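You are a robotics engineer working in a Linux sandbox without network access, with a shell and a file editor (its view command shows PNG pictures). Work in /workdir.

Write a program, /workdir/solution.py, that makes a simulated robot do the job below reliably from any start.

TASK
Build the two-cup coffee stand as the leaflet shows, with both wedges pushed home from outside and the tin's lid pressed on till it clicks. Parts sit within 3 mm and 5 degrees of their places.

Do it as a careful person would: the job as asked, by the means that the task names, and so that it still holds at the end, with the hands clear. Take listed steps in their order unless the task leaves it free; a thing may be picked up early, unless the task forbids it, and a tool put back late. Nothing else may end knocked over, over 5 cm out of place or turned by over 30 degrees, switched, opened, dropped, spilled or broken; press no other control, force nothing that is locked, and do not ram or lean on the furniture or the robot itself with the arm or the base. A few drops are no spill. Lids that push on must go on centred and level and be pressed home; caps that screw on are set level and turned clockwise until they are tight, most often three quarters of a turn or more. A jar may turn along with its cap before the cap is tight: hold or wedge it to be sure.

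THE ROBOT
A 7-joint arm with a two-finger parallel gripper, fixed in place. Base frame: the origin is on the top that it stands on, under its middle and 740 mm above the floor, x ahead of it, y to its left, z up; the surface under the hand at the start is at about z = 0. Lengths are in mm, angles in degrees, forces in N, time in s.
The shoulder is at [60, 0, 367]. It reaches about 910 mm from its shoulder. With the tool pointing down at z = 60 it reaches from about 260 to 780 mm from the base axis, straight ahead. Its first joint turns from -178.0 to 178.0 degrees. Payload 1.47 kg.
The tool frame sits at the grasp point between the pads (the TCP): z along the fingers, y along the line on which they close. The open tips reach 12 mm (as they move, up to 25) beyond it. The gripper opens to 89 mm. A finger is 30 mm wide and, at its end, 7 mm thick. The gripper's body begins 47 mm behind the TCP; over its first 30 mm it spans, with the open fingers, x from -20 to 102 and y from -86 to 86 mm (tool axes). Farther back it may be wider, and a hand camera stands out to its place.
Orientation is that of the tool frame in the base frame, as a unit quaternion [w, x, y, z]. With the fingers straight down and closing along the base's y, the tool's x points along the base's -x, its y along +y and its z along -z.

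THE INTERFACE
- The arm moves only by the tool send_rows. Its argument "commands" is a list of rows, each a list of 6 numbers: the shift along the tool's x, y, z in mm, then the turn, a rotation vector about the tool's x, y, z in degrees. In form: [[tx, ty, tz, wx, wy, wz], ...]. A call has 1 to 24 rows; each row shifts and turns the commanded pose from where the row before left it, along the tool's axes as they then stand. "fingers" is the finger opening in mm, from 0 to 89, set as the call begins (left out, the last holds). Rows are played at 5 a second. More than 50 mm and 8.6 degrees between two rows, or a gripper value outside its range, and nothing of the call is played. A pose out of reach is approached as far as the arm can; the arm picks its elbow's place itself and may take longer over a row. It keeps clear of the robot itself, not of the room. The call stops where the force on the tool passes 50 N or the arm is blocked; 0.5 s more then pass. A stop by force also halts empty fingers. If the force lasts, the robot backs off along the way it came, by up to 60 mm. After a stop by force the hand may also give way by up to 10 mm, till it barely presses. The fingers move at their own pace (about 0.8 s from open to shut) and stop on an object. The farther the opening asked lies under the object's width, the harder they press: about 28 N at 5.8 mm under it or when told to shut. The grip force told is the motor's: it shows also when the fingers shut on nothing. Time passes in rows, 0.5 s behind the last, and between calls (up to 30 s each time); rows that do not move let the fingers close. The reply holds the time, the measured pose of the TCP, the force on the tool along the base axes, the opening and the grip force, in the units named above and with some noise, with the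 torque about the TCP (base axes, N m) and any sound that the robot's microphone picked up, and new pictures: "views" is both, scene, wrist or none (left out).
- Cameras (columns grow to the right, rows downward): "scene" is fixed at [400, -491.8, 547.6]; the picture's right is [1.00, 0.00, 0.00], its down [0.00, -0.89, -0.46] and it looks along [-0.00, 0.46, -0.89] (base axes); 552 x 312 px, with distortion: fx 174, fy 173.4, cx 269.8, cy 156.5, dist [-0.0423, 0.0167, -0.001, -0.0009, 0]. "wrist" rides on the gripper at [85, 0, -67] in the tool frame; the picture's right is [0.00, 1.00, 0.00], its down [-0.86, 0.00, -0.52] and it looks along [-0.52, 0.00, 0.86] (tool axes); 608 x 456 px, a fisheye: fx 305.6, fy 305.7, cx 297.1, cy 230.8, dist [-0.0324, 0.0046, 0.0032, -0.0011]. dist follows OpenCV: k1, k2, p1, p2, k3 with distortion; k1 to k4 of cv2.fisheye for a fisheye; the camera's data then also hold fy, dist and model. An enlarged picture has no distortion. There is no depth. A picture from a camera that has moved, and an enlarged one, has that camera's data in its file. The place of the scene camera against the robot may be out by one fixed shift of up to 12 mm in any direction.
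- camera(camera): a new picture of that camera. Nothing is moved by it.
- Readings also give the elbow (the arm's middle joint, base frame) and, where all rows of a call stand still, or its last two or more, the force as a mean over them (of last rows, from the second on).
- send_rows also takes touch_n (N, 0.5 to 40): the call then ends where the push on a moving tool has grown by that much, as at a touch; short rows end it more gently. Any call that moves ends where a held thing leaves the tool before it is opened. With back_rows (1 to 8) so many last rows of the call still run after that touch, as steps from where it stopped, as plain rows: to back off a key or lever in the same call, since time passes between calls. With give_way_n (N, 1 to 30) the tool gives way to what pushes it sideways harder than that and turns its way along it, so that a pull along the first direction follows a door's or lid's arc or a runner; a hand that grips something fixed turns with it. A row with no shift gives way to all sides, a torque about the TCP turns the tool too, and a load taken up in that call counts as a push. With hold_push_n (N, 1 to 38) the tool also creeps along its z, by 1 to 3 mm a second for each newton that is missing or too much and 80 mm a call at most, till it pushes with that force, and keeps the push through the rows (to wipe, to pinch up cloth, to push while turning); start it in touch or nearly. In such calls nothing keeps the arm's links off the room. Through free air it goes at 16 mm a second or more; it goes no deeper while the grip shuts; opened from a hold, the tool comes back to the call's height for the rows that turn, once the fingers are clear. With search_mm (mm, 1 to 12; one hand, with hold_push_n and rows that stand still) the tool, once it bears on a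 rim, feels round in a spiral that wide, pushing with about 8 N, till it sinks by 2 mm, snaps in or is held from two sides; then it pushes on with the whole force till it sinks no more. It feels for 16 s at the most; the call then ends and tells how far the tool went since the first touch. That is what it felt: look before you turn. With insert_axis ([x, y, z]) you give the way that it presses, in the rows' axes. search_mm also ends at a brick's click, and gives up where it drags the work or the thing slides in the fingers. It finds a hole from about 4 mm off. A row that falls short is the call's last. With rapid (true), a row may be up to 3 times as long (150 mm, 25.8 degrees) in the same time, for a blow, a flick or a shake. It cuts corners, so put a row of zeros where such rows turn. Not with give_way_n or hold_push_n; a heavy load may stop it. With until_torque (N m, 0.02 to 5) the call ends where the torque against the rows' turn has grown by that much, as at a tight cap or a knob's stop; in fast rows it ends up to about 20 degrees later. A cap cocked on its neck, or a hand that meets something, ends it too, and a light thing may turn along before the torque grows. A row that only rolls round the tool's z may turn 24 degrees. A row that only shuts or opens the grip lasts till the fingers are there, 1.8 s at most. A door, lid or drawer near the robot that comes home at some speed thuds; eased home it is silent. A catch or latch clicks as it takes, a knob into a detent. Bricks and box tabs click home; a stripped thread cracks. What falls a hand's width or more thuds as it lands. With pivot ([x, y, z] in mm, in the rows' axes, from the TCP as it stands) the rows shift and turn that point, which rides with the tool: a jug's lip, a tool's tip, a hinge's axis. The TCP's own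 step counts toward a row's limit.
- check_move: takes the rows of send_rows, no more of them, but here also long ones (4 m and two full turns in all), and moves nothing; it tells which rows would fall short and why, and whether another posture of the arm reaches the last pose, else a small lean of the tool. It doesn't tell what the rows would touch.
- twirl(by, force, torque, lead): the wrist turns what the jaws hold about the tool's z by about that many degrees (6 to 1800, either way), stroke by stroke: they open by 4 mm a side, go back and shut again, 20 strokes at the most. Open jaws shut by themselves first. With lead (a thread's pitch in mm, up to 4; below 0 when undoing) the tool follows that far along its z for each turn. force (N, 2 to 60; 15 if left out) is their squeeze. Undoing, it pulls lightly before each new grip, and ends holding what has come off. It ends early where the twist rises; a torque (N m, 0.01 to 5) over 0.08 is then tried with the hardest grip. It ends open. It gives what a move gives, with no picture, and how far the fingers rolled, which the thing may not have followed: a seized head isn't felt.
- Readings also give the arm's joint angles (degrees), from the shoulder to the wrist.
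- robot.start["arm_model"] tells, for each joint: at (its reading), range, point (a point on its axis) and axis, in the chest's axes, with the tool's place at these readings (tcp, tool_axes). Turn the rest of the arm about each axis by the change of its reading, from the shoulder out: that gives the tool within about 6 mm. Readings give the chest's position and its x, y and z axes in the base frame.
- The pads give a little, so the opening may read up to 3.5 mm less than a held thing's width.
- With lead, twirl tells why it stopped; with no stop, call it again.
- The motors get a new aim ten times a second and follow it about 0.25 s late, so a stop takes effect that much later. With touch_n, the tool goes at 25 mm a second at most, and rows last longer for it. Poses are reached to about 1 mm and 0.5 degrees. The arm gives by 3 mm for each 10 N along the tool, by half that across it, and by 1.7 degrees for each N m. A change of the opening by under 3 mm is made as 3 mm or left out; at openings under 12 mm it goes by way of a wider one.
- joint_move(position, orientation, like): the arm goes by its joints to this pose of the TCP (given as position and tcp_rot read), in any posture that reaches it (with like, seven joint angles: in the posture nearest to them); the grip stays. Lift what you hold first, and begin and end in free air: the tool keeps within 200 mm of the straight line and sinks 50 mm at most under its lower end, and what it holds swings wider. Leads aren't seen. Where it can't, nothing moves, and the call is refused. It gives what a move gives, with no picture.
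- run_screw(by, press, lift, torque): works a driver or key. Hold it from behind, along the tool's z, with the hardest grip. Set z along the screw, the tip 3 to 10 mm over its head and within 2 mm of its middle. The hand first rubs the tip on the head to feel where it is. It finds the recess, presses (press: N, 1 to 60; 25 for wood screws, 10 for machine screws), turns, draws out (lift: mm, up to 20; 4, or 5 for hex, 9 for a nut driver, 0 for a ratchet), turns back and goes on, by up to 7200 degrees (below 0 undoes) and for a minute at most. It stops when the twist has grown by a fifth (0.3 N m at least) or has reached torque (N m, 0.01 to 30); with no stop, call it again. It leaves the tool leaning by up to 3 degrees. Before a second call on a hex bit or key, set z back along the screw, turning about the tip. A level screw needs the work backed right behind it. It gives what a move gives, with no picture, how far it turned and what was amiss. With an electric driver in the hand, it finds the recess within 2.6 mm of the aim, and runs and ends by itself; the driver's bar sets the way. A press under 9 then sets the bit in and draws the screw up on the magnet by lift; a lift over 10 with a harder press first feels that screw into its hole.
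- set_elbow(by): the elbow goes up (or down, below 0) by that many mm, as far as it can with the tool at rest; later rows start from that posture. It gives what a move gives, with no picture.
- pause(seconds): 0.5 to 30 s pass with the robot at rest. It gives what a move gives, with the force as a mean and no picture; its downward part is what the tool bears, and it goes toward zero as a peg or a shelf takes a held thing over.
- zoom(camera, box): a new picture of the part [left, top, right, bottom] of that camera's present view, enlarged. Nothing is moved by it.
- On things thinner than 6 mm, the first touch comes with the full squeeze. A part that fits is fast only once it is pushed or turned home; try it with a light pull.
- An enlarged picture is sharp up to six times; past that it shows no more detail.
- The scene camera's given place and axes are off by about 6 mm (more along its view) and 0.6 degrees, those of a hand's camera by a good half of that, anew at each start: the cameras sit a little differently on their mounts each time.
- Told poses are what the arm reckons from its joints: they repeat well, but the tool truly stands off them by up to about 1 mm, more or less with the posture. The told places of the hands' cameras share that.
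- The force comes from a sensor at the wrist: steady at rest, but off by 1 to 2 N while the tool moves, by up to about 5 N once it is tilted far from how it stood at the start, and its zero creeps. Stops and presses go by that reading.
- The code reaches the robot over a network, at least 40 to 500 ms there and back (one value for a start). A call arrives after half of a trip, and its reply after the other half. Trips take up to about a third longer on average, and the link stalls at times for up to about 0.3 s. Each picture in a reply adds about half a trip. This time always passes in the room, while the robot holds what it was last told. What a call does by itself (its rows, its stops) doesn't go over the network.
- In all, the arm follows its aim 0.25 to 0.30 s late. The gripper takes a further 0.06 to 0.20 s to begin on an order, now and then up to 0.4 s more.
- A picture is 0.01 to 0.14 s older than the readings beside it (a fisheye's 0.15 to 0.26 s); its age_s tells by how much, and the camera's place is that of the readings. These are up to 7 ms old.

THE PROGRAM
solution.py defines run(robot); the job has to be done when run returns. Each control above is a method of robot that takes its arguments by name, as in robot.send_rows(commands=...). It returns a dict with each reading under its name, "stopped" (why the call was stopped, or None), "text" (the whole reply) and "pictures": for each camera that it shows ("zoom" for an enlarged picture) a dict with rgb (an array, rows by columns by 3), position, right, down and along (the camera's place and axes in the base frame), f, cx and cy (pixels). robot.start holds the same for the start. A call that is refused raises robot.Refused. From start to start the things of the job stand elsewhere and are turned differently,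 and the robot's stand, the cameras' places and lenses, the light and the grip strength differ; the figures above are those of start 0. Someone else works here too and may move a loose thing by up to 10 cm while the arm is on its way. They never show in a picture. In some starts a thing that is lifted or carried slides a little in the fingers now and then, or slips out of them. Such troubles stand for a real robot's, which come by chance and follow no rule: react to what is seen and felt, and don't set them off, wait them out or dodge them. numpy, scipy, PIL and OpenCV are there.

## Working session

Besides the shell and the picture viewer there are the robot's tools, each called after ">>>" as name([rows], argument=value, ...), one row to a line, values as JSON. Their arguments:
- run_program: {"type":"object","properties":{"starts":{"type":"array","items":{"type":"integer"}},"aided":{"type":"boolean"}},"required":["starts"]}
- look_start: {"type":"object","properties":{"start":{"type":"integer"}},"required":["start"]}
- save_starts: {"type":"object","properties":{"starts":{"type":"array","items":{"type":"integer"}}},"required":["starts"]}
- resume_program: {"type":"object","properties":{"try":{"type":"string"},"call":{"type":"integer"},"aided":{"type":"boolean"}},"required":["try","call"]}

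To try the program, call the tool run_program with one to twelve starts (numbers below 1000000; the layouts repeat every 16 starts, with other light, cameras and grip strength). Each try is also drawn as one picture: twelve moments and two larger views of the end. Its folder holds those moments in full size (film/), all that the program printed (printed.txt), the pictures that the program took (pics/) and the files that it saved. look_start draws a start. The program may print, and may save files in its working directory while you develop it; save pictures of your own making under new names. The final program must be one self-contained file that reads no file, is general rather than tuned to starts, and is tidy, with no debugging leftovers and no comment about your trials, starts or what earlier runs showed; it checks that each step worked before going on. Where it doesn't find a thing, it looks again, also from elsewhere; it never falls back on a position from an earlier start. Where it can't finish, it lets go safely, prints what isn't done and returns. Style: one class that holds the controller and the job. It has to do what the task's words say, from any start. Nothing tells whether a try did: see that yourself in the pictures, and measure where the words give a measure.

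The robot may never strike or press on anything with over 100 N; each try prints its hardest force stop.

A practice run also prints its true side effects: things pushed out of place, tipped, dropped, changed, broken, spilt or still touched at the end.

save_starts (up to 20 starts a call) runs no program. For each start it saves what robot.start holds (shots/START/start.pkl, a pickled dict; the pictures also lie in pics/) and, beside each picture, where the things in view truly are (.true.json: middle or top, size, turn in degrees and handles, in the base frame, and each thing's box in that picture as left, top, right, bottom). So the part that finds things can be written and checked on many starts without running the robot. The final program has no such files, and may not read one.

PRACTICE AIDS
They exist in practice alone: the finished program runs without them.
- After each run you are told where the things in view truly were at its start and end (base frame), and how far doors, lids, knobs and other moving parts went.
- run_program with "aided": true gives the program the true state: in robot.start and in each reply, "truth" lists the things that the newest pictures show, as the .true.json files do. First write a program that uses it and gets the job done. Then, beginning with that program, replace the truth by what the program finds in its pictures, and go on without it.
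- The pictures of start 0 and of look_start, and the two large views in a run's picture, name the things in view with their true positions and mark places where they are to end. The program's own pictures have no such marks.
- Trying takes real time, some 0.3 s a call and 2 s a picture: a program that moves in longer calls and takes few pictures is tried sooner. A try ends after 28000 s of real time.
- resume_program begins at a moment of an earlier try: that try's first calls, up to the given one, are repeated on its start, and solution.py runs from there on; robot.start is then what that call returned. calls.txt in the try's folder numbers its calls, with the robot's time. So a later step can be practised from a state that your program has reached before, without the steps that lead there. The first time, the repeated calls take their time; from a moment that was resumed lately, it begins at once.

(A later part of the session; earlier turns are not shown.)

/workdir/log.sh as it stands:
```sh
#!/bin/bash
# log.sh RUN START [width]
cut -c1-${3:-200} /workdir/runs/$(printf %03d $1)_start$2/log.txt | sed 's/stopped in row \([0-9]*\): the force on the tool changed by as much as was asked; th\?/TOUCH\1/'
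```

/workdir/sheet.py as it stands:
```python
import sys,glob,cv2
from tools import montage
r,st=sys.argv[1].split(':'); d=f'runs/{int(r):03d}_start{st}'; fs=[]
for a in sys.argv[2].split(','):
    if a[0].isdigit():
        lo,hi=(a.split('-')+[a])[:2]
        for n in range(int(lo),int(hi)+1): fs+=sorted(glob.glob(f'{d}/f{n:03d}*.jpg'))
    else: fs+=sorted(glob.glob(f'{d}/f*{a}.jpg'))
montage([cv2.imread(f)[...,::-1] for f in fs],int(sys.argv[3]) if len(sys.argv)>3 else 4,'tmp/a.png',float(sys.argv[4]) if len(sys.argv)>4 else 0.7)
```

View /workdir/tmp/a.png

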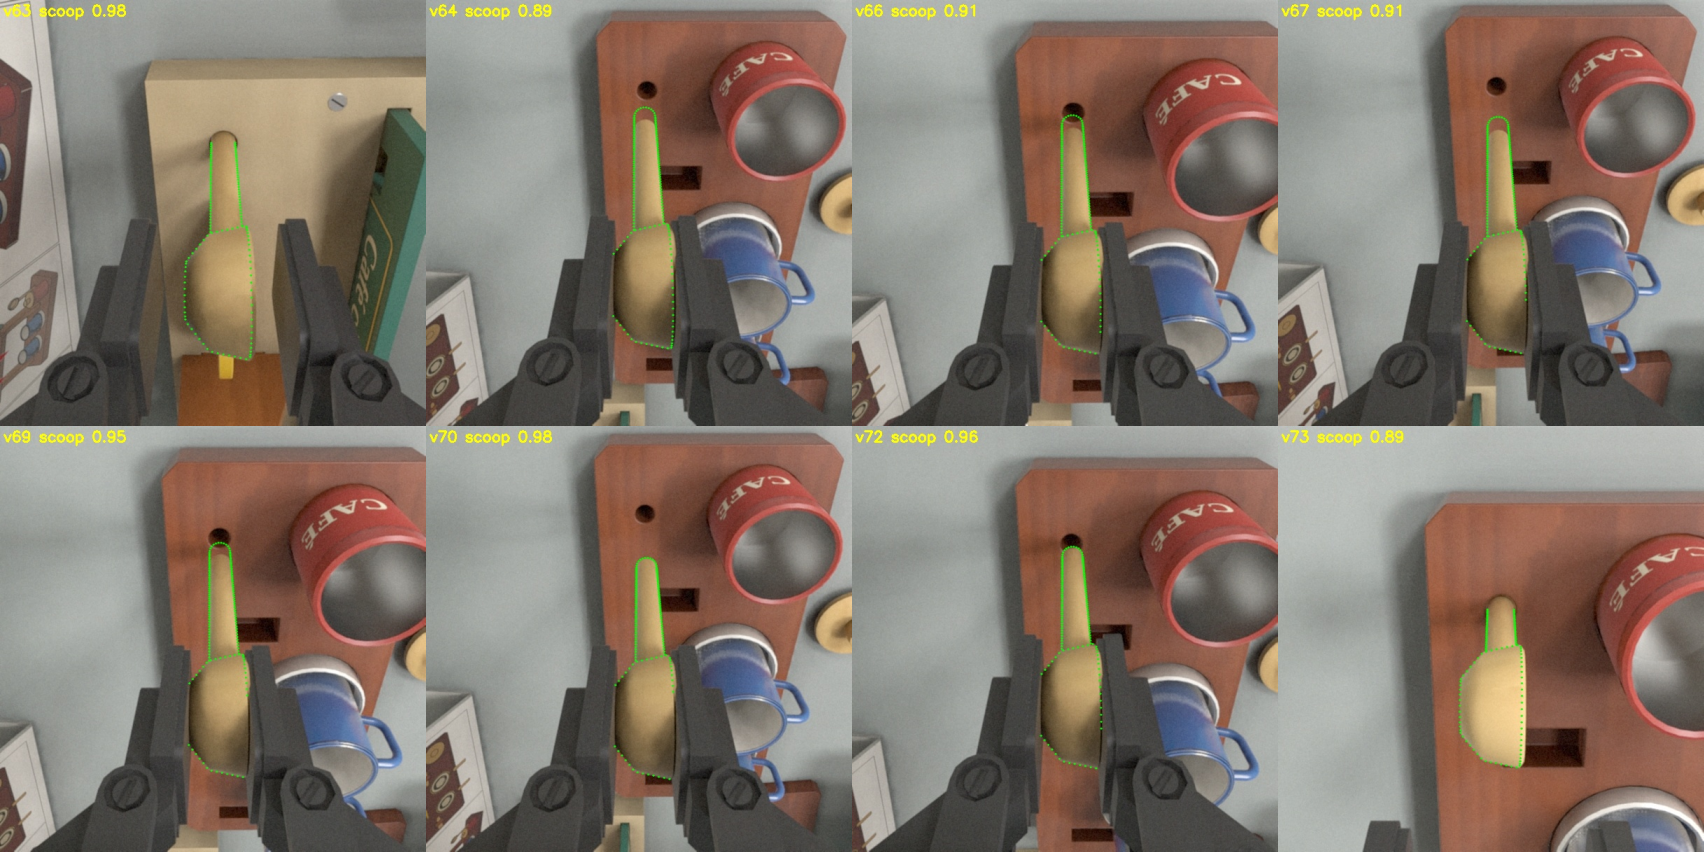

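```bash
cd /workdir && for s in 5 7 9; do echo "=== $s"; ./log.sh 29 $s 230 | grep -E -B3 -A2 "TROUBLE|FOUND" | grep -v "^--" | head -42; done
```

```text
=== 5
 v32 dish ok 0.84 at [ 278.67 -477.95    0.      1.23    0.     -0.  ] d [-0.4   0.37  0.   -0.    0.   -0.01] (0.1s)
 v33 dish ok 0.58 at [ 278.82 -477.78    0.      1.23    0.     -0.  ] d [ 0.16  0.16  0.   -0.   -0.    0.  ] (0.0s)
   #112 t181.4 send_ {} p[278.5, -477.8, 98.4] F[-0.4, -0.5, -0.3] w58.0/1.3 q[-64, 31, -2, 115, 2, 33, 52] stopped in row 4: the held thing left the tool; the commanded pose is now t 
TROUBLE 113 182.5 the dish slipped out of the fingers | t: 182.5 position: [278.1, -477.5, 83.7] tcp_rot: [0.0, -0.511, 0.86, 0.0] force: [0.1, 0.1, -0.3] moment: [-0.02, 0.0, 0.02] gripper_width: 0.0 finger_force: 22.8 joint angl
Trying again, since the dish slipped out of the fingers.
FIND AGAIN dish [ 278.25 -477.03   56.8     1.23    0.11    0.2 ]
 v35 dish ok 0.80 at [ 280.18 -477.31    0.      0.11    0.      0.  ] d [-4.11 -0.37  0.    0.    0.    0.02] (0.1s)
FOUND [ 280.18 -477.31    0.      0.11    0.      0.  ]
 grip dish #4 lean 0 yaw 60 spin 30 room 23.2
 v36 dish ok 0.73 at [ 279.88 -477.13    0.      0.06    0.     -0.  ] d [-0.3   0.19  0.   -0.    0.   -0.05] (0.1s)
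 v48 cup ok 0.77 at [ 182.1  -379.65    0.     13.02    0.     -0.  ] d [-0.76 -0.48  0.   -0.    0.    0.11] (0.3s)
 v49 cup ok 0.83 at [ 181.65 -379.56    0.     13.05    0.     -0.  ] d [-0.42  0.18  0.   -0.    0.    0.03] (0.0s)
   #210 t323.7 send_ {} p[181.7, -379.4, 208.4] F[-0.1, -0.4, -0.3] w12.8/2.5 q[-69, -3, -3, 142, 0, 41, -85] stopped in row 4: the held thing left the tool; the commanded pose is now t 
TROUBLE 210 323.7 the cup slipped out of the fingers | t: 323.7 position: [181.7, -379.4, 208.4] tcp_rot: [0.0, 0.994, 0.113, -0.001] force: [-0.1, -0.4, -0.3] moment: [0.05, -0.03, 0.0] gripper_width: 12.8 finger_force: 2.5 joint
Trying again, since the cup slipped out of the fingers.
FIND AGAIN cup [ 181.55 -379.43  155.8    12.92   -0.     -0.  ]
 v51 cup ok 0.94 at [ 136.96 -482.14    0.   -159.22   -0.     -0.  ] d [ 1.13 -0.12  0.   -0.   -0.   -3.38] (0.2s)
FOUND [ 136.96 -482.14    0.   -159.22   -0.     -0.  ]
TROUBLE 217 334.4 the hand has no room to take the cup | t: 334.4 position: [139.0, -437.9, 285.5] tcp_rot: [0.097, 0.761, -0.631, 0.116] force: [-0.4, 0.0, -0.5] moment: [-0.02, -0.05, 0.03] gripper_width: 88.7 finger_force: 0.0 
Trying again, since the hand has no room to take the cup.
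FIND AGAIN cup [ 136.96 -482.14    0.   -159.22   -0.     -0.  ]
 v53 cup MISS 0.28 at [ 184.63 -490.93    0.     19.2     0.      0.  ] d [-0.32 -1.29  0.    0.    0.   -7.28] (0.2s)
 v54 cup ok 0.93 at [ 138.06 -481.51   -0.    -17.16    0.      0.  ] d [-1.11  0.89 -0.    0.    0.   -4.62] (0.2s)
FOUND [ 138.06 -481.51   -0.    -17.16    0.      0.  ]
TROUBLE 225 343.6 the hand has no room to take the cup | t: 343.6 position: [122.3, -440.2, 285.3] tcp_rot: [0.1, 0.747, -0.647, 0.116] force: [0.0, -0.1, -0.1] moment: [0.02, -0.01, 0.03] gripper_width: 88.7 finger_force: 0.0 joi
Trying again, since the hand has no room to take the cup.
FIND AGAIN cup [ 138.06 -481.51   -0.    -17.16    0.      0.  ]
 v56 cup MISS 0.27 at [ 181.46 -490.22    0.     22.38   -0.     -0.  ] d [-3.63  1.01  0.   -0.   -0.   -4.38] (0.2s)
 v57 cup ok 0.95 at [ 137.37 -482.1     0.   -158.9    -0.     -0.  ] d [ 0.88 -1.08  0.   -0.   -0.   -4.77] (0.2s)
FOUND [ 137.37 -482.1     0.   -158.9    -0.     -0.  ]
TROUBLE 233 352.7 the hand has no room to take the cup | t: 352.7 position: [140.4, -437.9, 285.2] tcp_rot: [0.098, 0.759, -0.633, 0.116] force: [-0.1, 0.0, -0.2] moment: [0.0, -0.02, 0.02] gripper_width: 88.7 finger_force: 0.1 jo
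Trying again, since the hand has no room to take the cup.
FIND AGAIN cup [ 137.37 -482.1     0.   -158.9    -0.     -0.  ]
 v59 cup MISS 0.28 at [ 180.53 -492.74   -0.     18.51    0.     -0.  ] d [-5.89 -1.15 -0.   -0.    0.   -8.6 ] (0.2s)
 v60 cup ok 0.91 at [ 136.63 -480.88    0.   -158.89   -0.     -0.  ] d [ 0.96 -2.45  0.   -0.   -0.   -4.64] (0.2s)
FOUND [ 136.63 -480.88    0.   -158.89   -0.     -0.  ]
TROUBLE 241 361.9 the hand has no room to take the cup | t: 361.9 position: [140.1, -438.1, 285.0] tcp_rot: [0.098, 0.76, -0.632, 0.119] force: [-0.1, 0.4, -0.4] moment: [-0.05, -0.01, 0.03] gripper_width: 88.7 finger_force: 0.0 j
Trying again, since the hand has no room to take the cup.
FIND AGAIN cup [ 136.63 -480.88    0.   -158.89   -0.     -0.  ]
 v62 cup MISS 0.24 at [ 183.31 -492.39   -0.     17.75   -0.      0.  ] d [-5.42 -0.61 -0.    0.   -0.   -8.71] (0.3s)
 v63 cup ok 0.95 at [ 138.46 -482.27   -0.    -17.47   -0.      0.  ] d [-0.5   1.07 -0.    0.   -0.   -3.55] (0.2s)
FOUND [ 138.46 -482.27   -0.    -17.47   -0.      0.  ]
=== 7
 v32 dish ok 0.92 at [ 320.9  -629.74    0.      6.73    0.     -0.  ] d [-3.9  -0.05 -0.    0.    0.   -0.09] (0.1s)
 v33 dish ok 0.92 at [ 321.01 -630.45    0.      6.74   -0.     -0.  ] d [ 0.02 -0.71  0.   -0.   -0.    0.01] (0.0s)
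   #111 t166.1 send_ {} p[321.1, -629.6, 98.9] F[0.0, -0.4, 0.0] w5.1/2.5 q[-66, 59, -3, 65, 3, 56, 149] stopped in row 4: the held thing left the tool; the commanded pose is now t 
TROUBLE 111 166.1 the dish slipped out of the fingers | t: 166.1 position: [321.1, -629.6, 98.9] tcp_rot: [0.0, 0.327, 0.945, -0.001] force: [0.0, -0.4, 0.0] moment: [0.06, 0.01, -0.01] gripper_width: 5.1 finger_force: 2.5 joint a
Trying again, since the dish slipped out of the fingers.
FIND AGAIN dish [ 321.68 -630.16   71.8     6.74   -0.     -0.26]
 v35 dish ok 0.95 at [ 316.97 -628.71    0.      8.34   -0.     -0.  ] d [-5.11 -1.98  0.   -0.   -0.   -0.02] (0.1s)
FOUND [ 316.97 -628.71    0.      8.34   -0.     -0.  ]
 grip dish #2 lean 0 yaw 38 spin 60 room 12.3
 v36 dish ok 0.95 at [ 317.87 -627.48    0.      8.33    0.     -0.  ] d [ 1.07  1.08 -0.    0.    0.   -0.02] (0.1s)
 spot [280.   100.     0.     2.84   0.     0.  ] 0.1
   #448 t606.3 send_ {} p[229.9, 88.1, 36.0] F[0.1, 0.1, -2.3] w36.7/26.3 q[16, 17, 4, 162, 25, 27, 4] stopped in row 5: the force on the tool passed its limit at 62 N (the readi {'stops so far': '1, the hardest at 62 N'}
   #449 t607.2 send_ {} p[216.7, 85.0, 35.9] F[1.5, 0.4, 4.0] w36.7/26.5 q[15, 16, 6, 164, 27, 25, 3]  {'stops so far': '1, the hardest at 62 N'}
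TROUBLE 449 607.2 a move ended early: stopped in row 5: the force on the tool passed its limit at 62 N (the readings are from after the stop); the commanded pose is now the measured one | t: 607.2 position: [216.7, 85.0, 35.9] tcp
Trying again, since a move ended early: stopped in row 5: the force on the tool passed its limit at 62 N (the readings are from after the stop); the commanded pose is now the measured one.
   #450 t609.6 send_ {'touch_n': 15} p[215.4, 84.4, 74.9] F[0.3, 0.4, -2.9] w36.7/25.5 q[16, 4, 3, 167, 21, 34, 8]  {'stops so far': '1, the hardest at 62 N'}
=== 9
 v28 dish MISS 0.00 at [ 326.97 -492.56    0.      0.98   -0.      0.  ] d [ 0.  0.  0. -0.  0. -0.] (0.1s)
FIND AGAIN dish [ 326.97 -492.56    0.      0.98   -0.      0.  ]
 v30 dish ok 0.93 at [ 401.31 -539.69    0.     -0.78   -0.     -0.  ] d [ -2.76 -10.95   0.    -0.    -0.    -0.19] (0.1s)
FOUND [ 401.31 -539.69    0.     -0.78   -0.     -0.  ]
TROUBLE 92 147.6 the hand has no room to take the dish | t: 147.6 position: [358.7, -459.8, 285.4] tcp_rot: [0.115, 0.853, -0.462, 0.213] force: [0.8, 0.7, 0.3] moment: [-0.07, 0.1, -0.07] gripper_width: 88.8 finger_force: 0.1 joi
Trying again, since the hand has no room to take the dish.
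FIND AGAIN dish [ 401.31 -539.69    0.     -0.78   -0.     -0.  ]
 v32 dish ok 0.94 at [ 401.32 -539.69    0.      0.98   -0.     -0.  ] d [-3.1  -1.79  0.   -0.   -0.   -0.05] (0.1s)
FOUND [ 401.32 -539.69    0.      0.98   -0.     -0.  ]
TROUBLE 98 155.6 the hand has no room to take the dish | t: 155.6 position: [359.2, -467.1, 285.4] tcp_rot: [0.119, 0.851, -0.464, 0.217] force: [0.7, 0.6, 0.2] moment: [-0.06, 0.1, -0.06] gripper_width: 88.8 finger_force: 0.0 joi
Trying again, since the hand has no room to take the dish.
FIND AGAIN dish [ 401.32 -539.69    0.      0.98   -0.     -0.  ]
 v34 dish ok 0.93 at [ 401.54 -539.9     0.      0.99   -0.     -0.  ] d [ -3.13 -12.48   0.    -0.    -0.    -0.13] (0.1s)
FOUND [ 401.54 -539.9     0.      0.99   -0.     -0.  ]
TROUBLE 104 162.8 the hand has no room to take the dish | t: 162.8 position: [359.5, -458.9, 285.2] tcp_rot: [0.113, 0.854, -0.462, 0.211] force: [0.8, 0.7, 0.4] moment: [-0.07, 0.1, -0.07] gripper_width: 88.8 finger_force: 0.0 jo
Trying again, since the hand has no room to take the dish.
FIND AGAIN dish [ 401.54 -539.9     0.      0.99   -0.     -0.  ]
 v36 dish MISS 0.55 at [ 405.13 -538.82   -0.     -5.8     0.      0.  ] d [  0.68 -11.97  -0.     0.     0.    -0.06] (0.1s)
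 v37 dish ok 0.92 at [ 401.47 -539.78    0.      0.98   -0.     -0.  ] d [-0.07  0.12  0.    0.    0.   -0.  ] (0.1s)
FOUND [ 401.47 -539.78    0.      0.98   -0.     -0.  ]
TROUBLE 112 171.2 the hand has no room to take the dish | t: 171.2 position: [356.2, -468.8, 285.0] tcp_rot: [0.118, 0.849, -0.468, 0.214] force: [1.0, 0.7, 0.4] moment: [-0.06, 0.14, -0.08] gripper_width: 88.8 finger_force: 0.0 j
Trying again, since the hand has no room to take the dish.
FIND AGAIN dish [ 401.47 -539.78    0.      0.98   -0.     -0.  ]
 v39 dish ok 0.94 at [ 401.24 -539.82    0.      1.17   -0.     -0.  ] d [ -2.52 -12.26   0.    -0.    -0.    -0.02] (0.1s)
FOUND [ 401.24 -539.82    0.      1.17   -0.     -0.  ]
TROUBLE 118 178.4 the hand has no room to take the dish | t: 178.4 position: [358.8, -458.9, 285.1] tcp_rot: [0.115, 0.853, -0.463, 0.211] force: [0.9, 0.7, 0.5] moment: [-0.07, 0.14, -0.08] gripper_width: 88.8 finger_force: 0.1 j
Trying again, since the hand has no room to take the dish.
FIND AGAIN dish [ 401.24 -539.82    0.      1.17   -0.     -0.  ]
 v41 dish ok 0.94 at [ 401.62 -539.89    0.      0.81   -0.     -0.  ] d [ -2.19 -12.31   0.    -0.    -0.    -0.2 ] (0.1s)
FOUND [ 401.62 -539.89    0.      0.81   -0.     -0.  ]
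TROUBLE 124 185.8 the hand has no room to take the dish | t: 185.8 position: [358.4, -459.2, 284.8] tcp_rot: [0.114, 0.853, -0.463, 0.212] force: [0.7, 0.7, 0.5] moment: [-0.08, 0.11, -0.06] gripper_width: 88.8 finger_force: 0.1 j
Trying again, since the hand has no room to take the dish.
FIND AGAIN dish [ 401.62 -539.89    0.      0.81   -0.     -0.  ]
 v43 dish MISS 0.55 at [ 405.46 -538.38   -0.      0.82   -0.      0.  ] d [  0.24 -12.78  -0.     0.    -0.    -0.13] (0.1s)
 v44 dish ok 0.90 at [ 401.06 -540.77    0.      0.79   -0.     -0.  ] d [-0.58 -0.88  0.   -0.   -0.   -0.02] (0.1s)
FOUND [ 401.06 -540.77    0.      0.79   -0.     -0.  ]
TROUBLE 132 194.1 the hand has no room to take the dish | t: 194.1 position: [356.4, -468.6, 285.0] tcp_rot: [0.117, 0.85, -0.467, 0.213] force: [1.0, 0.7, 0.2] moment: [-0.09, 0.13, -0.08] gripper_width: 88.8 finger_force: 0.1 jo
Trying again, since the hand has no room to take the dish.
FIND AGAIN dish [ 401.06 -540.77    0.      0.79   -0.     -0.  ]
 v46 dish MISS 0.58 at [ 402.07 -538.04    0.     -1.23    0.     -0.  ] d [ -2.59 -12.59   0.    -0.     0.     0.04] (0.1s)
 v47 dish ok 0.93 at [ 401.29 -540.      0.      0.75   -0.     -0.  ] d [ 0.25  0.77  0.   -0.   -0.   -0.03] (0.1s)
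FOUND [ 401.29 -540.      0.      0.75   -0.     -0.  ]
```

```bash
cd /workdir && for s in 12 10; do echo "=== $s"; ./log.sh 29 $s 200 | grep -v "touch_n': 4} p.*stopped in row [345]: the force" | grep -E -B2 -A1 "TROUBLE|FOUND|cal |SEATED" | grep -v "^--" | grep -v "^Trying"| cut -c1-180 | head -75; done
```

```text
=== 12
 cal [-0.71  3.14 -7.52 -0.04 -0.14  0.39] [ 315.36 -250.66   27.8    -0.29    0.      0.  ] 0.86 from [ 317.37 -250.32   27.8    -0.37    0.      0.  ]
 v13 full parts rack ok 0.99 at [374.95  95.    12.    -0.75   0.    -0.  ] d [-2.49  6.27  0.   -0.    0.   -0.74] (1.8s)
   #143 t236.0 send_ {'touch_n': 4} p[296.5, -168.8, 52.0] F[-0.3, 0.4, 0.2] w67.6/25.4 q[-36, 14, 1, 162, 4, 4, 37] TOUCH3 
   #146 t239.9 send_ {'touch_n': 4} p[297.2, -168.5, 51.6] F[-0.3, 0.2, 0.6] w67.6/25.8 q[-35, 14, 1, 162, 4, 4, 37] TOUCH3 
TROUBLE 146 239.9 the dish does not go in | t: 239.9 position: [297.2, -168.5, 51.6] tcp_rot: [-0.004, 0.791, -0.611, -0.01] force: [-0.3, 0.2, 0.6] moment: [-0.07, 0.0, -0.01] gri
  after press [ 0.79 -0.45  0.1  29.9  -0.17  0.06]
 v34 dish ok 0.99 at [ 297.59 -171.24   24.8    29.69   -0.19    0.19] d [ 0.81 -0.6   0.3   0.19 -0.19 -0.05] (0.1s)
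  SEATED dish [ 0.81 -0.6   0.3   0.19 -0.19 -0.05] nominal [ 1.   -0.11  0.3 ] []
== 1 dish: call 166 t 267.9 cpu 46
 v36 dish ok 0.72 at [ 293.03 -574.16    0.      1.63    0.      0.  ] d [-0.55 -0.05  0.    0.    0.   -0.  ] (0.0s)
   #178 t287.3 send_ {} p[293.4, -574.0, 98.5] F[-0.4, 0.3, 0.3] w44.9/2.1 q[-66, 46, -2, 89, 2, 45, 49] stopped in row 4: the held thing left the tool; the commanded pose is now t
TROUBLE 178 287.3 the dish slipped out of the fingers | t: 287.3 position: [293.4, -574.0, 98.5] tcp_rot: [0.001, -0.513, 0.858, -0.001] force: [-0.4, 0.3, 0.3] moment: [-0.04, -0.
FIND AGAIN dish [ 293.32 -574.21   71.6     1.63   -0.1     0.06]
 v38 dish ok 0.97 at [ 296.61 -576.29    0.      0.64   -0.     -0.  ] d [-4.31 -0.66  0.   -0.   -0.    0.02] (0.1s)
FOUND [ 296.61 -576.29    0.      0.64   -0.     -0.  ]
 grip dish #4 lean 0 yaw 61 spin 30 room 11.5
 v40 dish ok 0.85 at [ 294.47 -576.81    0.      0.64    0.      0.  ] d [-0.71  0.05  0.    0.   -0.    0.  ] (0.0s)
   #196 t316.0 send_ {} p[295.4, -576.6, 98.2] F[0.0, 0.1, 0.3] w17.2/2.8 q[-66, 46, -2, 88, 2, 45, 50] stopped in row 4: the held thing left the tool; the commanded pose is now t 
TROUBLE 196 316.0 the dish slipped out of the fingers | t: 316.0 position: [295.4, -576.6, 98.2] tcp_rot: [-0.002, -0.506, 0.863, -0.002] force: [0.0, 0.1, 0.3] moment: [-0.03, 0.0
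FIND AGAIN dish [ 295.31 -576.9    71.8     0.74   -0.01   -0.26]
 v42 dish ok 0.98 at [ 297.17 -571.5     0.      0.97    0.     -0.  ] d [-3.93 -1.21  0.   -0.    0.    0.05] (0.1s)
FOUND [ 297.17 -571.5     0.      0.97    0.     -0.  ]
 grip dish #4 lean 0 yaw 61 spin 30 room 12.7
   #274 t425.9 send_ {'touch_n': 4} p[297.0, -260.1, 52.0] F[-0.5, -0.2, 0.8] w67.6/27.2 q[-49, 20, 1, 151, 1, 11, 41] TOUCH3 
   #277 t429.9 send_ {'touch_n': 4} p[297.3, -258.8, 51.9] F[0.0, 0.2, 0.1] w67.6/27.9 q[-49, 20, 1, 151, 1, 11, 41] TOUCH3 
TROUBLE 277 429.9 the dish does not go in | t: 429.9 position: [297.3, -258.8, 51.9] tcp_rot: [0.006, -0.707, 0.707, 0.011] force: [0.0, 0.2, 0.1] moment: [-0.06, -0.01, 0.0] gripp
   #338 t512.1 send_ {'touch_n': 4} p[297.7, -258.5, 50.9] F[-0.5, 0.0, -0.2] w67.6/27.5 q[-45, 20, -2, 152, 3, 9, 40] TOUCH3 
   #341 t516.1 send_ {'touch_n': 4} p[297.5, -258.4, 50.7] F[-0.6, 0.1, 0.6] w67.6/27.6 q[-45, 20, -2, 152, 3, 9, 40] TOUCH3 
TROUBLE 341 516.1 the dish does not go in | t: 516.1 position: [297.5, -258.4, 50.7] tcp_rot: [-0.001, -0.707, 0.707, 0.001] force: [-0.6, 0.1, 0.6] moment: [-0.03, -0.03, -0.01] g
  after press [ 0.34 -0.63  0.01 29.89 -0.03  0.02]
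 v54 dish ok 1.00 at [ 297.21 -261.32   24.76   29.68   -0.21    0.1 ] d [ 0.59 -0.52  0.26  0.1  -0.21 -0.  ] (0.1s)
  SEATED dish [ 0.59 -0.52  0.26  0.1  -0.21 -0.  ] nominal [ 0.77 -0.15  0.26] []
== 2 clear: call 361 t 543.9 cpu 52
  after press [ 0.38 -0.31  2.23  0.09  0.16  0.02]
 v66 cup ok 0.89 at [ 300.39 -170.64   28.94   -0.02   -0.19    0.02] d [ 2.29  1.06  1.04  0.02 -0.19  0.3 ] (0.1s)
  SEATED cup [ 2.29  1.06  1.04  0.02 -0.19  0.3 ] nominal [3.44 0.54 1.34] []
== 4 cup: call 442 t 677.3 cpu 55
  after press [ 1.34 -0.17 -0.68  0.07 -0.1   0.12]
 v72 cup ok 0.95 at [ 294.04 -260.97   28.84    0.01   -0.27    0.21] d [-3.3   0.21  0.98  0.21 -0.27  0.33] (0.1s)
  SEATED cup [-3.3   0.21  0.98  0.21 -0.27  0.33] nominal [-2.4   0.17  1.24] []
== 5 tin: call 473 t 724.3 cpu 57
  after press [-0.09 -0.17  0.88 29.96  0.25 -0.15]
 v78 tin ok 0.96 at [ 289.35 -376.12   20.53   29.73   -0.12    0.19] d [-0.52  0.6   0.73  0.19 -0.12  0.05] (0.1s)
  SEATED tin [-0.52  0.6   0.73  0.19 -0.12  0.05] nominal [-0.75  0.26  0.73] []
== 6 scoop: call 504 t 770.4 cpu 59
  after press [ 0.48 -0.41  3.11  0.1  -0.15  0.04]
 v84 scoop ok 0.98 at [ 354.67 -377.23   10.06   -0.63   -0.4    -0.4 ] d [ 0.54 -0.31  0.26 -0.4  -0.4  -0.32] (0.1s)
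  SEATED scoop [ 0.54 -0.31  0.26 -0.4  -0.4  -0.32] nominal [ 0.54 -0.31  0.26] []
== 7 lid: call 535 t 820.5 cpu 60
  after press [ 0.3  -1.4  -0.66 30.03 -0.07  0.28]
 v90 lid ok 0.93 at [ 290.78 -377.3    76.7    29.68   -0.23    0.06] d [ 1.08 -0.96  0.17  0.06 -0.23 -0.01] (0.1s)
  SEATED lid [ 1.08 -0.96  0.17  0.06 -0.23 -0.01] nominal [ 0.65 -0.73  0.9 ] ['snap']
== 8 upright: call 565 t 866.9 cpu 61
   #636 t967.3 send_ {'touch_n': 4} p[317.7, -317.1, 235.7] F[-0.9, -0.3, 0.3] w17.9/27.7 q[-46, -7, -8, 143, 10, 39, -60] TOUCH3 
   #639 t971.2 send_ {'touch_n': 4} p[318.7, -316.3, 235.8] F[-0.9, -0.7, 0.2] w17.9/28.1 q[-46, -7, -8, 143, 10, 39, -60] TOUCH3 
TROUBLE 639 971.2 the upright does not go in | t: 971.2 position: [318.7, -316.3, 235.8] tcp_rot: [0.001, 0.997, -0.007, 0.078] force: [-0.9, -0.7, 0.2] moment: [0.16, -0.06, 0.01]
   #700 t1051.8 send_ {'touch_n': 4} p[319.4, -317.0, 235.7] F[-0.7, -0.2, 0.1] w17.9/28.1 q[-46, -6, -6, 141, 6, 42, -56] TOUCH3 
   #703 t1055.7 send_ {'touch_n': 4} p[319.7, -316.9, 235.6] F[-0.8, -0.7, 0.1] w17.9/27.7 q[-46, -6, -6, 141, 6, 42, -56] TOUCH3 
TROUBLE 703 1055.7 the upright does not go in | t: 1055.7 position: [319.7, -316.9, 235.6] tcp_rot: [0.0, 0.999, -0.007, 0.05] force: [-0.8, -0.7, 0.1] moment: [0.1, -0.07, -0.01] 
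  after press [-0.38 -0.9   5.77  0.08 -0.11  0.07]
 v102 upright ok 0.70 at [ 337.09 -315.21   27.8    -0.22    0.      0.02] d [-0.29  0.11  0.    0.02  0.    0.03] (0.1s)
  SEATED upright [-0.29  0.11  0.    0.02  0.    0.03] nominal [-0.29  0.11  0.  ] []
== 9 upright: call 723 t 1086.7 cpu 66
 v111 upright MISS 0.46 at [ 337.94 -114.69   27.8    -0.86    0.      0.  ] d [ 0.33  0.64 -0.   -0.    0.   -0.6 ] (0.5s)
 v112 upright MISS 0.44 at [ 349.87 -108.49   27.8    -0.73    0.      0.  ] d [12.23  6.9   0.    0.   -0.   -0.46] (0.5s)
TROUBLE 812 1213.0 the upright is nowhere to be seen | t: 1213.0 position: [341.7, -148.1, 359.1] tcp_rot: [-0.002, 0.75, -0.661, 0.001] force: [-1.0, -1.0, 0.3] moment: [0.16, -0.
    ~~~~~~~~~~~~~~~^^^^^^
  File "solution.py", line 1378, in find_again
    print("FIND AGAIN", part.kind, six(part.T)); super().find_again(part); print("FOUND", six(part.T))
                                                 ~~~~~~~~~~~~~~~~~~^^^^^^
    ~~~~~~~~~~~~~~~^^^^^^
  File "solution.py", line 1378, in find_again
    print("FIND AGAIN", part.kind, six(part.T)); super().find_again(part); print("FOUND", six(part.T))
                                                 ~~~~~~~~~~~~~~~~~~^^^^^^
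=== 10
 cal [-1.38 -0.34  4.95 -0.25 -0.28 -0.07] [ 314.84 -250.81   27.8     0.19    0.      0.  ] 0.91 from [ 317.03 -256.95   27.8     0.      0.      0.  ]
 v13 full parts rack ok 0.98 at [374.79  95.16  12.     0.04   0.    -0.  ] d [-1.1   6.63  0.   -0.    0.    0.46] (1.8s)
  after press [ 0.01  0.05 -0.73 29.72  0.05  0.14]
 v31 dish ok 1.00 at [ 297.38 -171.08   24.56   30.24   -0.06    0.08] d [ 0.43  0.23  0.06  0.08 -0.06  0.05] (0.1s)
  SEATED dish [ 0.43  0.23  0.06  0.08 -0.06  0.05] nominal [0.25 0.41 0.06] []
== 1 dish: call 99 t 154.2 cpu 46
  after press [-0.11 -0.36  0.26 30.07 -0.07  0.2 ]
 v37 dish ok 1.00 at [ 296.94 -260.92   24.44   30.21   -0.04    0.11] d [ 0.14  0.09 -0.06  0.11 -0.04  0.05] (0.1s)
  SEATED dish [ 0.14  0.09 -0.06  0.11 -0.04  0.05] nominal [ 0.08  0.14 -0.06] []
== 2 clear: call 130 t 194.7 cpu 47
  after press [ 0.03  0.99  0.25 -0.12 -0.27 -0.02]
 v49 cup ok 0.97 at [ 295.47 -170.39   28.43   -0.23    0.07   -0.02] d [-0.91 -0.58  0.77 -0.02  0.07 -0.39] (0.1s)
  SEATED cup [-0.91 -0.58  0.77 -0.02  0.07 -0.39] nominal [-1.15  0.68  0.83] []
== 4 cup: call 208 t 302.5 cpu 51
  after press [-0.24  0.67  1.51 -0.05  0.12  0.1 ]
 v55 cup ok 0.93 at [ 297.59 -261.09   28.69   -0.05   -0.09   -0.21] d [ 1.42 -1.27  1.15 -0.22 -0.09 -0.2 ] (0.1s)
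  SEATED cup [ 1.42 -1.27  1.15 -0.22 -0.09 -0.2 ] nominal [ 0.73 -0.03  1.09] []
== 5 tin: call 239 t 342.9 cpu 53
  after press [ 0.02 -0.28  0.47 30.09 -0.15 -0.08]
 v61 tin ok 1.00 at [ 290.33 -377.83   20.21   30.02    0.05   -0.03] d [-0.56 -0.65  0.41 -0.03  0.05 -0.15] (0.1s)
  SEATED tin [-0.56 -0.65  0.41 -0.03  0.05 -0.15] nominal [-0.16 -0.85  0.41] []
== 6 scoop: call 270 t 381.8 cpu 54
  after press [ 0.53 -0.5   0.62 -0.02  0.03  0.23]
 v67 scoop ok 0.89 at [ 354.93 -376.84    9.86    0.76    0.78   -0.06] d [ 0.24  0.1   0.06 -0.06  0.78  0.6 ] (0.1s)
  SEATED scoop [ 0.24  0.1   0.06 -0.06  0.78  0.6 ] nominal [0.24 0.1  0.06] []
== 7 lid: call 301 t 425.3 cpu 55
  after press [ 0.03 -1.21 -1.26 29.7  -0.07  0.65]
 v73 lid ok 0.95 at [ 290.68 -377.51   76.2    30.16   -0.07    0.06] d [ 0.44  0.08 -0.01  0.06 -0.07  0.  ] (0.1s)
  SEATED lid [ 0.44  0.08 -0.01  0.06 -0.07  0.  ] nominal [-0.02 -0.39  0.4 ] ['snap']
== 8 upright: call 331 t 461.6 cpu 57
  after press [ 0.4  -0.42 -2.52  0.01  0.12  0.23]
 v79 upright ok 0.87 at [ 335.33 -315.11   27.01    0.2     0.59    0.15] d [-1.61  0.41 -0.79  0.15  0.59  0.04] (0.2s)
  SEATED upright [-1.61  0.41 -0.79  0.15  0.59  0.04] nominal [-1.61  0.41 -0.79] []
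== 9 upright: call 361 t 501.8 cpu 58
  before press [ 0.06 -0.03 -1.25  0.12  0.01  0.24] (20,) {}
  after press [  4.9   -1.23 -11.53   0.12  -0.68   0.12]
TROUBLE 387 539.9 a move ended early: out of reach | t: 539.9 position: [327.4, -115.9, 212.3] tcp_rot: [0.0, 1.0, 0.001, 0.002] force: [0.3, -0.5, 0.4] moment: [0.09, 0.05, 0.01] 
FIND AGAIN upright [ 341.86 -116.46   16.27    0.26   -0.68    0.12]
 v85 upright ok 0.70 at [ 335.97 -114.22   16.27    0.47   -0.68    0.12] d [-5.87  2.27  0.06  0.    0.    0.2 ] (0.5s)
FOUND [ 335.97 -114.22   16.27    0.47   -0.68    0.12]
 grip upright #0 lean 0 yaw -180 spin 0 room 25.0
  after press [ 1.67 -0.61 -1.85 -0.3  -0.19 -0.15]
 v91 upright ok 0.92 at [ 336.67 -116.12   27.15    0.06    0.36   -0.22] d [-0.51 -0.83 -0.65 -0.22  0.36 -0.08] (0.2s)
  SEATED upright [-0.51 -0.83 -0.65 -0.22  0.36 -0.08] nominal [-0.51 -0.83 -0.65] []
== 10 rail: call 420 t 581.9 cpu 61
  after press [ 1.1  -0.08 -1.19 -0.23  0.07 -0.19]
 v96 rail ok 0.96 at [ 353.29 -214.49  141.2     0.19   -0.02    0.41] d [-0.13  0.77 -0.1   0.41 -0.02  0.05] (0.2s)
  SEATED rail [-0.13  0.77 -0.1   0.41 -0.02  0.05] nominal [-0.13  0.77 -0.1 ] []
== 11 board: call 449 t 621.3 cpu 62
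  after press [ 0.06 -0.38 -1.09 -0.01 -0.22 -0.11]
 v103 board ok 0.74 at [ 313.12 -215.06  188.19    0.19   -0.61    0.07] d [ 0.19  0.29 -1.11  0.07 -0.61  0.05] (0.3s)
  SEATED board [ 0.19  0.29 -1.11  0.07 -0.61  0.05] nominal [ 0.19  0.29 -1.11] []
== 12 wedge: call 493 t 683.9 cpu 65
   #539 t751.5 send_ {} p[329.2, -105.1, 306.0] F[0.2, -0.3, 0.5] w45.1/0.1 q[-15, -36, -6, 152, -4, 64, -18]  
 v110 wedge ok 0.97 at [ 328.84 -106.48  202.67  -90.15   -0.02   -0.28] d [ 0.36 -0.38 -0.01  0.09  0.2  -0.21] (0.1s)
  SEATED wedge [ 0.36 -0.38 -0.01  0.09  0.2  -0.21] nominal [ 0.16  0.78 -0.63] []
== 13 wedge: call 541 t 752.8 cpu 66
   #586 t817.3 send_ {} p[329.3, -325.7, 306.7] F[0.8, -0.3, 0.8] w45.1/0.0 q[-51, -7, 1, 128, 0, 59, -51]  
 v117 wedge ok 0.96 at [ 328.31 -324.57  202.03   90.75   -0.15    0.55] d [ 0.1   0.46 -0.54 -0.04  0.    0.55] (0.1s)
  SEATED wedge [ 0.1   0.46 -0.54 -0.04  0.    0.55] nominal [-0.25  0.29 -1.27] []
== 14 crest: call 588 t 818.6 cpu 67
 v122 crest ok 0.96 at [ 351.47 -227.15  225.63    0.22   -0.09  -21.4 ] d [ -0.09 -11.88  -3.57 -21.28   0.14  -0.06] (0.4s)
   #607 t846.4 send_ {'touch_n': 6} p[349.7, -224.6, 276.4] F[0.4, -0.2, 0.7] w0.0/20.8 q[-37, -5, -9, 130, 15, 70, 37] stopped in row 4: the held thing left the tool; the commande
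TROUBLE 607 846.4 the crest slipped out of the fingers | t: 846.4 position: [349.7, -224.6, 276.4] tcp_rot: [-0.131, 0.696, -0.695, -0.125] force: [0.4, -0.2, 0.7] moment: [0.01, 0
FIND AGAIN crest [ 349.97 -215.96  224.25    0.1    -0.37    0.19]
 v123 crest ok 0.90 at [ 355.08 -214.82  224.25   -0.73   -0.37    0.19] d [ 5.11  1.13 -0.04 -0.01 -0.   -0.83] (0.2s)
FOUND [ 355.08 -214.82  224.25   -0.73   -0.37    0.19]
 grip crest #0 lean 0 yaw 89 spin 0 room 25.0
 v126 crest ok 0.84 at [ 350.88 -214.51  262.13   -0.15   -0.01   -2.9 ] d [-0.63  0.76  2.08 -3.08 -0.12 -0.21] (0.1s)
   #625 t869.1 send_ {'touch_n': 4} p[352.3, -217.0, 283.1] F[0.1, -0.1, 1.1] w6.1/26.6 q[-35, -16, -2, 141, 1, 56, 52] TOUCH1 
TROUBLE 626 870.1 a move ended early: TOUCH1e commanded pose now lies on the row's line, as far along as the tool got | t: 870.1 po
 v127 crest ok 0.93 at [ 351.69 -215.93  259.96   -0.24    0.23   -0.17] d [-0.22 -0.73 -0.25 -0.11  0.16 -0.18] (0.1s)
   #631 t876.9 send_ {'touch_n': 4} p[353.4, -218.3, 283.1] F[0.3, -0.3, 0.9] w6.1/26.7 q[-35, -16, -3, 140, 2, 57, 51] TOUCH2 
TROUBLE 632 877.9 a move ended early: TOUCH2e commanded pose now lies on the row's line, as far along as the tool got | t: 877.9 po
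 v128 crest ok 0.91 at [ 351.77 -216.22  260.58    0.12   -0.01   -0.23] d [-0.13 -0.74 -0.08 -0.14  0.17 -0.2 ] (0.1s)
```

```bash
cd /workdir && ./log.sh 29 12 200 | grep -v "touch_n': 4} p.*TOUCH[345]" | sed -n '/== 0 dish/,/== 2 clear/p' | grep -v "^Trying" | cut -c1-170; python sheet.py 29:12 26-31,45-50 4 0.6
```

```text
== 0 dish: call 72 t 136.5 cpu 44
 grip dish #5 lean 0 yaw 74 spin 30 room 16.7
 v26 dish ok 0.94 at [ 320.24 -479.84    0.     -1.05    0.      0.  ] d [-1.98  0.01  0.    0.    0.    0.02] (0.1s)
 v27 dish ok 0.72 at [ 319.88 -479.55    0.     -1.06    0.      0.  ] d [-0.37  0.28  0.    0.    0.   -0.01] (0.0s)
 v28 dish ok 0.80 at [ 298.42 -174.62   76.84   29.66    0.43   -1.84] d [-1.04 -3.47  3.93 -1.78  0.48 -0.  ] (0.2s)
 v29 base ok 0.72 at [ 314.   -251.37   27.8    -0.28    0.      0.  ] d [-1.35 -0.71 -0.    0.    0.    0.01] (0.0s)
 v30 dish ok 0.85 at [ 297.94 -171.28   41.51   29.65   -0.28    0.39] d [-0.08  0.21 -0.53  0.78 -0.2  -0.01] (0.3s)
   #134 t224.1 send_ {'touch_n': 4} p[294.0, -168.0, 53.3] F[0.2, 0.1, -0.1] w67.6/26.0 q[-36, 14, 1, 163, 4, 4, 37] TOUCH2 
TROUBLE 146 239.9 the dish does not go in | t: 239.9 position: [297.2, -168.5, 51.6] tcp_rot: [-0.004, 0.791, -0.611, -0.01] force: [-0.3, 0.2, 0.6] moment: [-0.07, 0.0, 
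 v31 dish ok 0.88 at [ 294.11 -168.04   71.71   29.62   -0.77    2.91] d [ 0.41  3.2  -1.02  3.02 -0.78 -0.01] (0.2s)
 v32 base ok 0.93 at [ 314.23 -251.21   27.8    -0.26   -0.      0.  ] d [ 0.22  0.16 -0.    0.   -0.    0.02] (0.0s)
 v33 dish ok 0.94 at [ 295.98 -170.68   41.7    29.64   -0.2     0.58] d [-0.06  0.42 -0.56  0.44 -0.13 -0.  ] (0.2s)
  before press [ 0.69 -0.25  0.1  29.9  -0.17  0.06] (4,) {}
  after press [ 0.79 -0.45  0.1  29.9  -0.17  0.06]
 v34 dish ok 0.99 at [ 297.59 -171.24   24.8    29.69   -0.19    0.19] d [ 0.81 -0.6   0.3   0.19 -0.19 -0.05] (0.1s)
  SEATED dish [ 0.81 -0.6   0.3   0.19 -0.19 -0.05] nominal [ 1.   -0.11  0.3 ] []
== 1 dish: call 166 t 267.9 cpu 46
 grip dish #4 lean 0 yaw 62 spin 30 room 12.9
 v35 dish ok 0.89 at [ 293.58 -574.09    0.      1.63    0.     -0.  ] d [-1.32 -0.32  0.    0.    0.   -0.02] (0.1s)
 v36 dish ok 0.72 at [ 293.03 -574.16    0.      1.63    0.      0.  ] d [-0.55 -0.05  0.    0.    0.   -0.  ] (0.0s)
   #178 t287.3 send_ {} p[293.4, -574.0, 98.5] F[-0.4, 0.3, 0.3] w44.9/2.1 q[-66, 46, -2, 89, 2, 45, 49] stopped in row 4: the held thing left the tool; the commanded pos
TROUBLE 178 287.3 the dish slipped out of the fingers | t: 287.3 position: [293.4, -574.0, 98.5] tcp_rot: [0.001, -0.513, 0.858, -0.001] force: [-0.4, 0.3, 0.3] moment: [
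FIND AGAIN dish [ 293.32 -574.21   71.6     1.63   -0.1     0.06]
 v38 dish ok 0.97 at [ 296.61 -576.29    0.      0.64   -0.     -0.  ] d [-4.31 -0.66  0.   -0.   -0.    0.02] (0.1s)
FOUND [ 296.61 -576.29    0.      0.64   -0.     -0.  ]
 grip dish #4 lean 0 yaw 61 spin 30 room 11.5
 v39 dish ok 0.85 at [ 295.19 -576.85    0.      0.64    0.     -0.  ] d [-1.43 -0.54  0.    0.    0.   -0.01] (0.1s)
 v40 dish ok 0.85 at [ 294.47 -576.81    0.      0.64    0.      0.  ] d [-0.71  0.05  0.    0.   -0.    0.  ] (0.0s)
   #196 t316.0 send_ {} p[295.4, -576.6, 98.2] F[0.0, 0.1, 0.3] w17.2/2.8 q[-66, 46, -2, 88, 2, 45, 50] stopped in row 4: the held thing left the tool; the commanded pose
TROUBLE 196 316.0 the dish slipped out of the fingers | t: 316.0 position: [295.4, -576.6, 98.2] tcp_rot: [-0.002, -0.506, 0.863, -0.002] force: [0.0, 0.1, 0.3] moment: [
FIND AGAIN dish [ 295.31 -576.9    71.8     0.74   -0.01   -0.26]
 v42 dish ok 0.98 at [ 297.17 -571.5     0.      0.97    0.     -0.  ] d [-3.93 -1.21  0.   -0.    0.    0.05] (0.1s)
FOUND [ 297.17 -571.5     0.      0.97    0.     -0.  ]
 grip dish #4 lean 0 yaw 61 spin 30 room 12.7
 v43 dish ok 0.87 at [ 295.94 -571.5     0.      0.94    0.     -0.  ] d [-1.23  0.03  0.    0.    0.   -0.02] (0.1s)
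 v44 dish ok 0.75 at [ 295.2  -571.49    0.      0.94    0.      0.  ] d [-0.73  0.02  0.    0.    0.    0.  ] (0.1s)
 v45 dish ok 0.85 at [ 295.83 -264.84   76.56   29.75    0.88   -1.36] d [-1.86 -3.2   3.56 -1.49  0.84 -0.  ] (0.2s)
 v46 base ok 0.84 at [ 314.23 -251.45   27.8    -0.28   -0.      0.  ] d [ 0.01 -0.24  0.    0.   -0.   -0.02] (0.0s)
 v47 dish ok 0.85 at [ 295.59 -260.92   42.33   29.75   -0.33   -0.06] d [ 0.04  0.27  0.36  0.31 -0.17 -0.01] (0.2s)
TROUBLE 277 429.9 the dish does not go in | t: 429.9 position: [297.3, -258.8, 51.9] tcp_rot: [0.006, -0.707, 0.707, 0.011] force: [0.0, 0.2, 0.1] moment: [-0.06, -0.01, 
 v48 dish ok 0.85 at [ 295.64 -261.18   73.29   29.75   -0.25    0.61] d [-0.02 -0.05  0.75  0.68 -0.39 -0.  ] (0.2s)
 v49 base ok 0.89 at [ 314.01 -251.2    27.8    -0.3     0.      0.  ] d [-0.23  0.24 -0.   -0.    0.   -0.02] (0.0s)
 v50 dish ok 0.84 at [ 295.09 -260.23   41.59   29.74   -0.42    0.61] d [-0.01  0.2  -0.23  0.36 -0.2  -0.01] (0.2s)
TROUBLE 341 516.1 the dish does not go in | t: 516.1 position: [297.5, -258.4, 50.7] tcp_rot: [-0.001, -0.707, 0.707, 0.001] force: [-0.6, 0.1, 0.6] moment: [-0.03, -0.03
 v51 dish ok 0.94 at [ 295.03 -257.23   71.17   29.71   -1.05    2.16] d [ 1.12  2.69 -1.87  2.05 -1.2  -0.01] (0.3s)
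 v52 base ok 0.86 at [ 314.5  -251.26   27.8    -0.32    0.      0.  ] d [ 0.49 -0.05 -0.    0.    0.   -0.02] (0.0s)
 v53 dish ok 0.92 at [ 295.25 -260.93   41.81   29.57    0.08   -0.01] d [-0.34  0.04 -0.51  0.06 -0.04 -0.01] (0.2s)
  before press [ 0.44 -0.63 -0.09 29.89 -0.03  0.02] (4,) {}
  after press [ 0.34 -0.63  0.01 29.89 -0.03  0.02]
 v54 dish ok 1.00 at [ 297.21 -261.32   24.76   29.68   -0.21    0.1 ] d [ 0.59 -0.52  0.26  0.1  -0.21 -0.  ] (0.1s)
  SEATED dish [ 0.59 -0.52  0.26  0.1  -0.21 -0.  ] nominal [ 0.77 -0.15  0.26] []
== 2 clear: call 361 t 543.9 cpu 52
```

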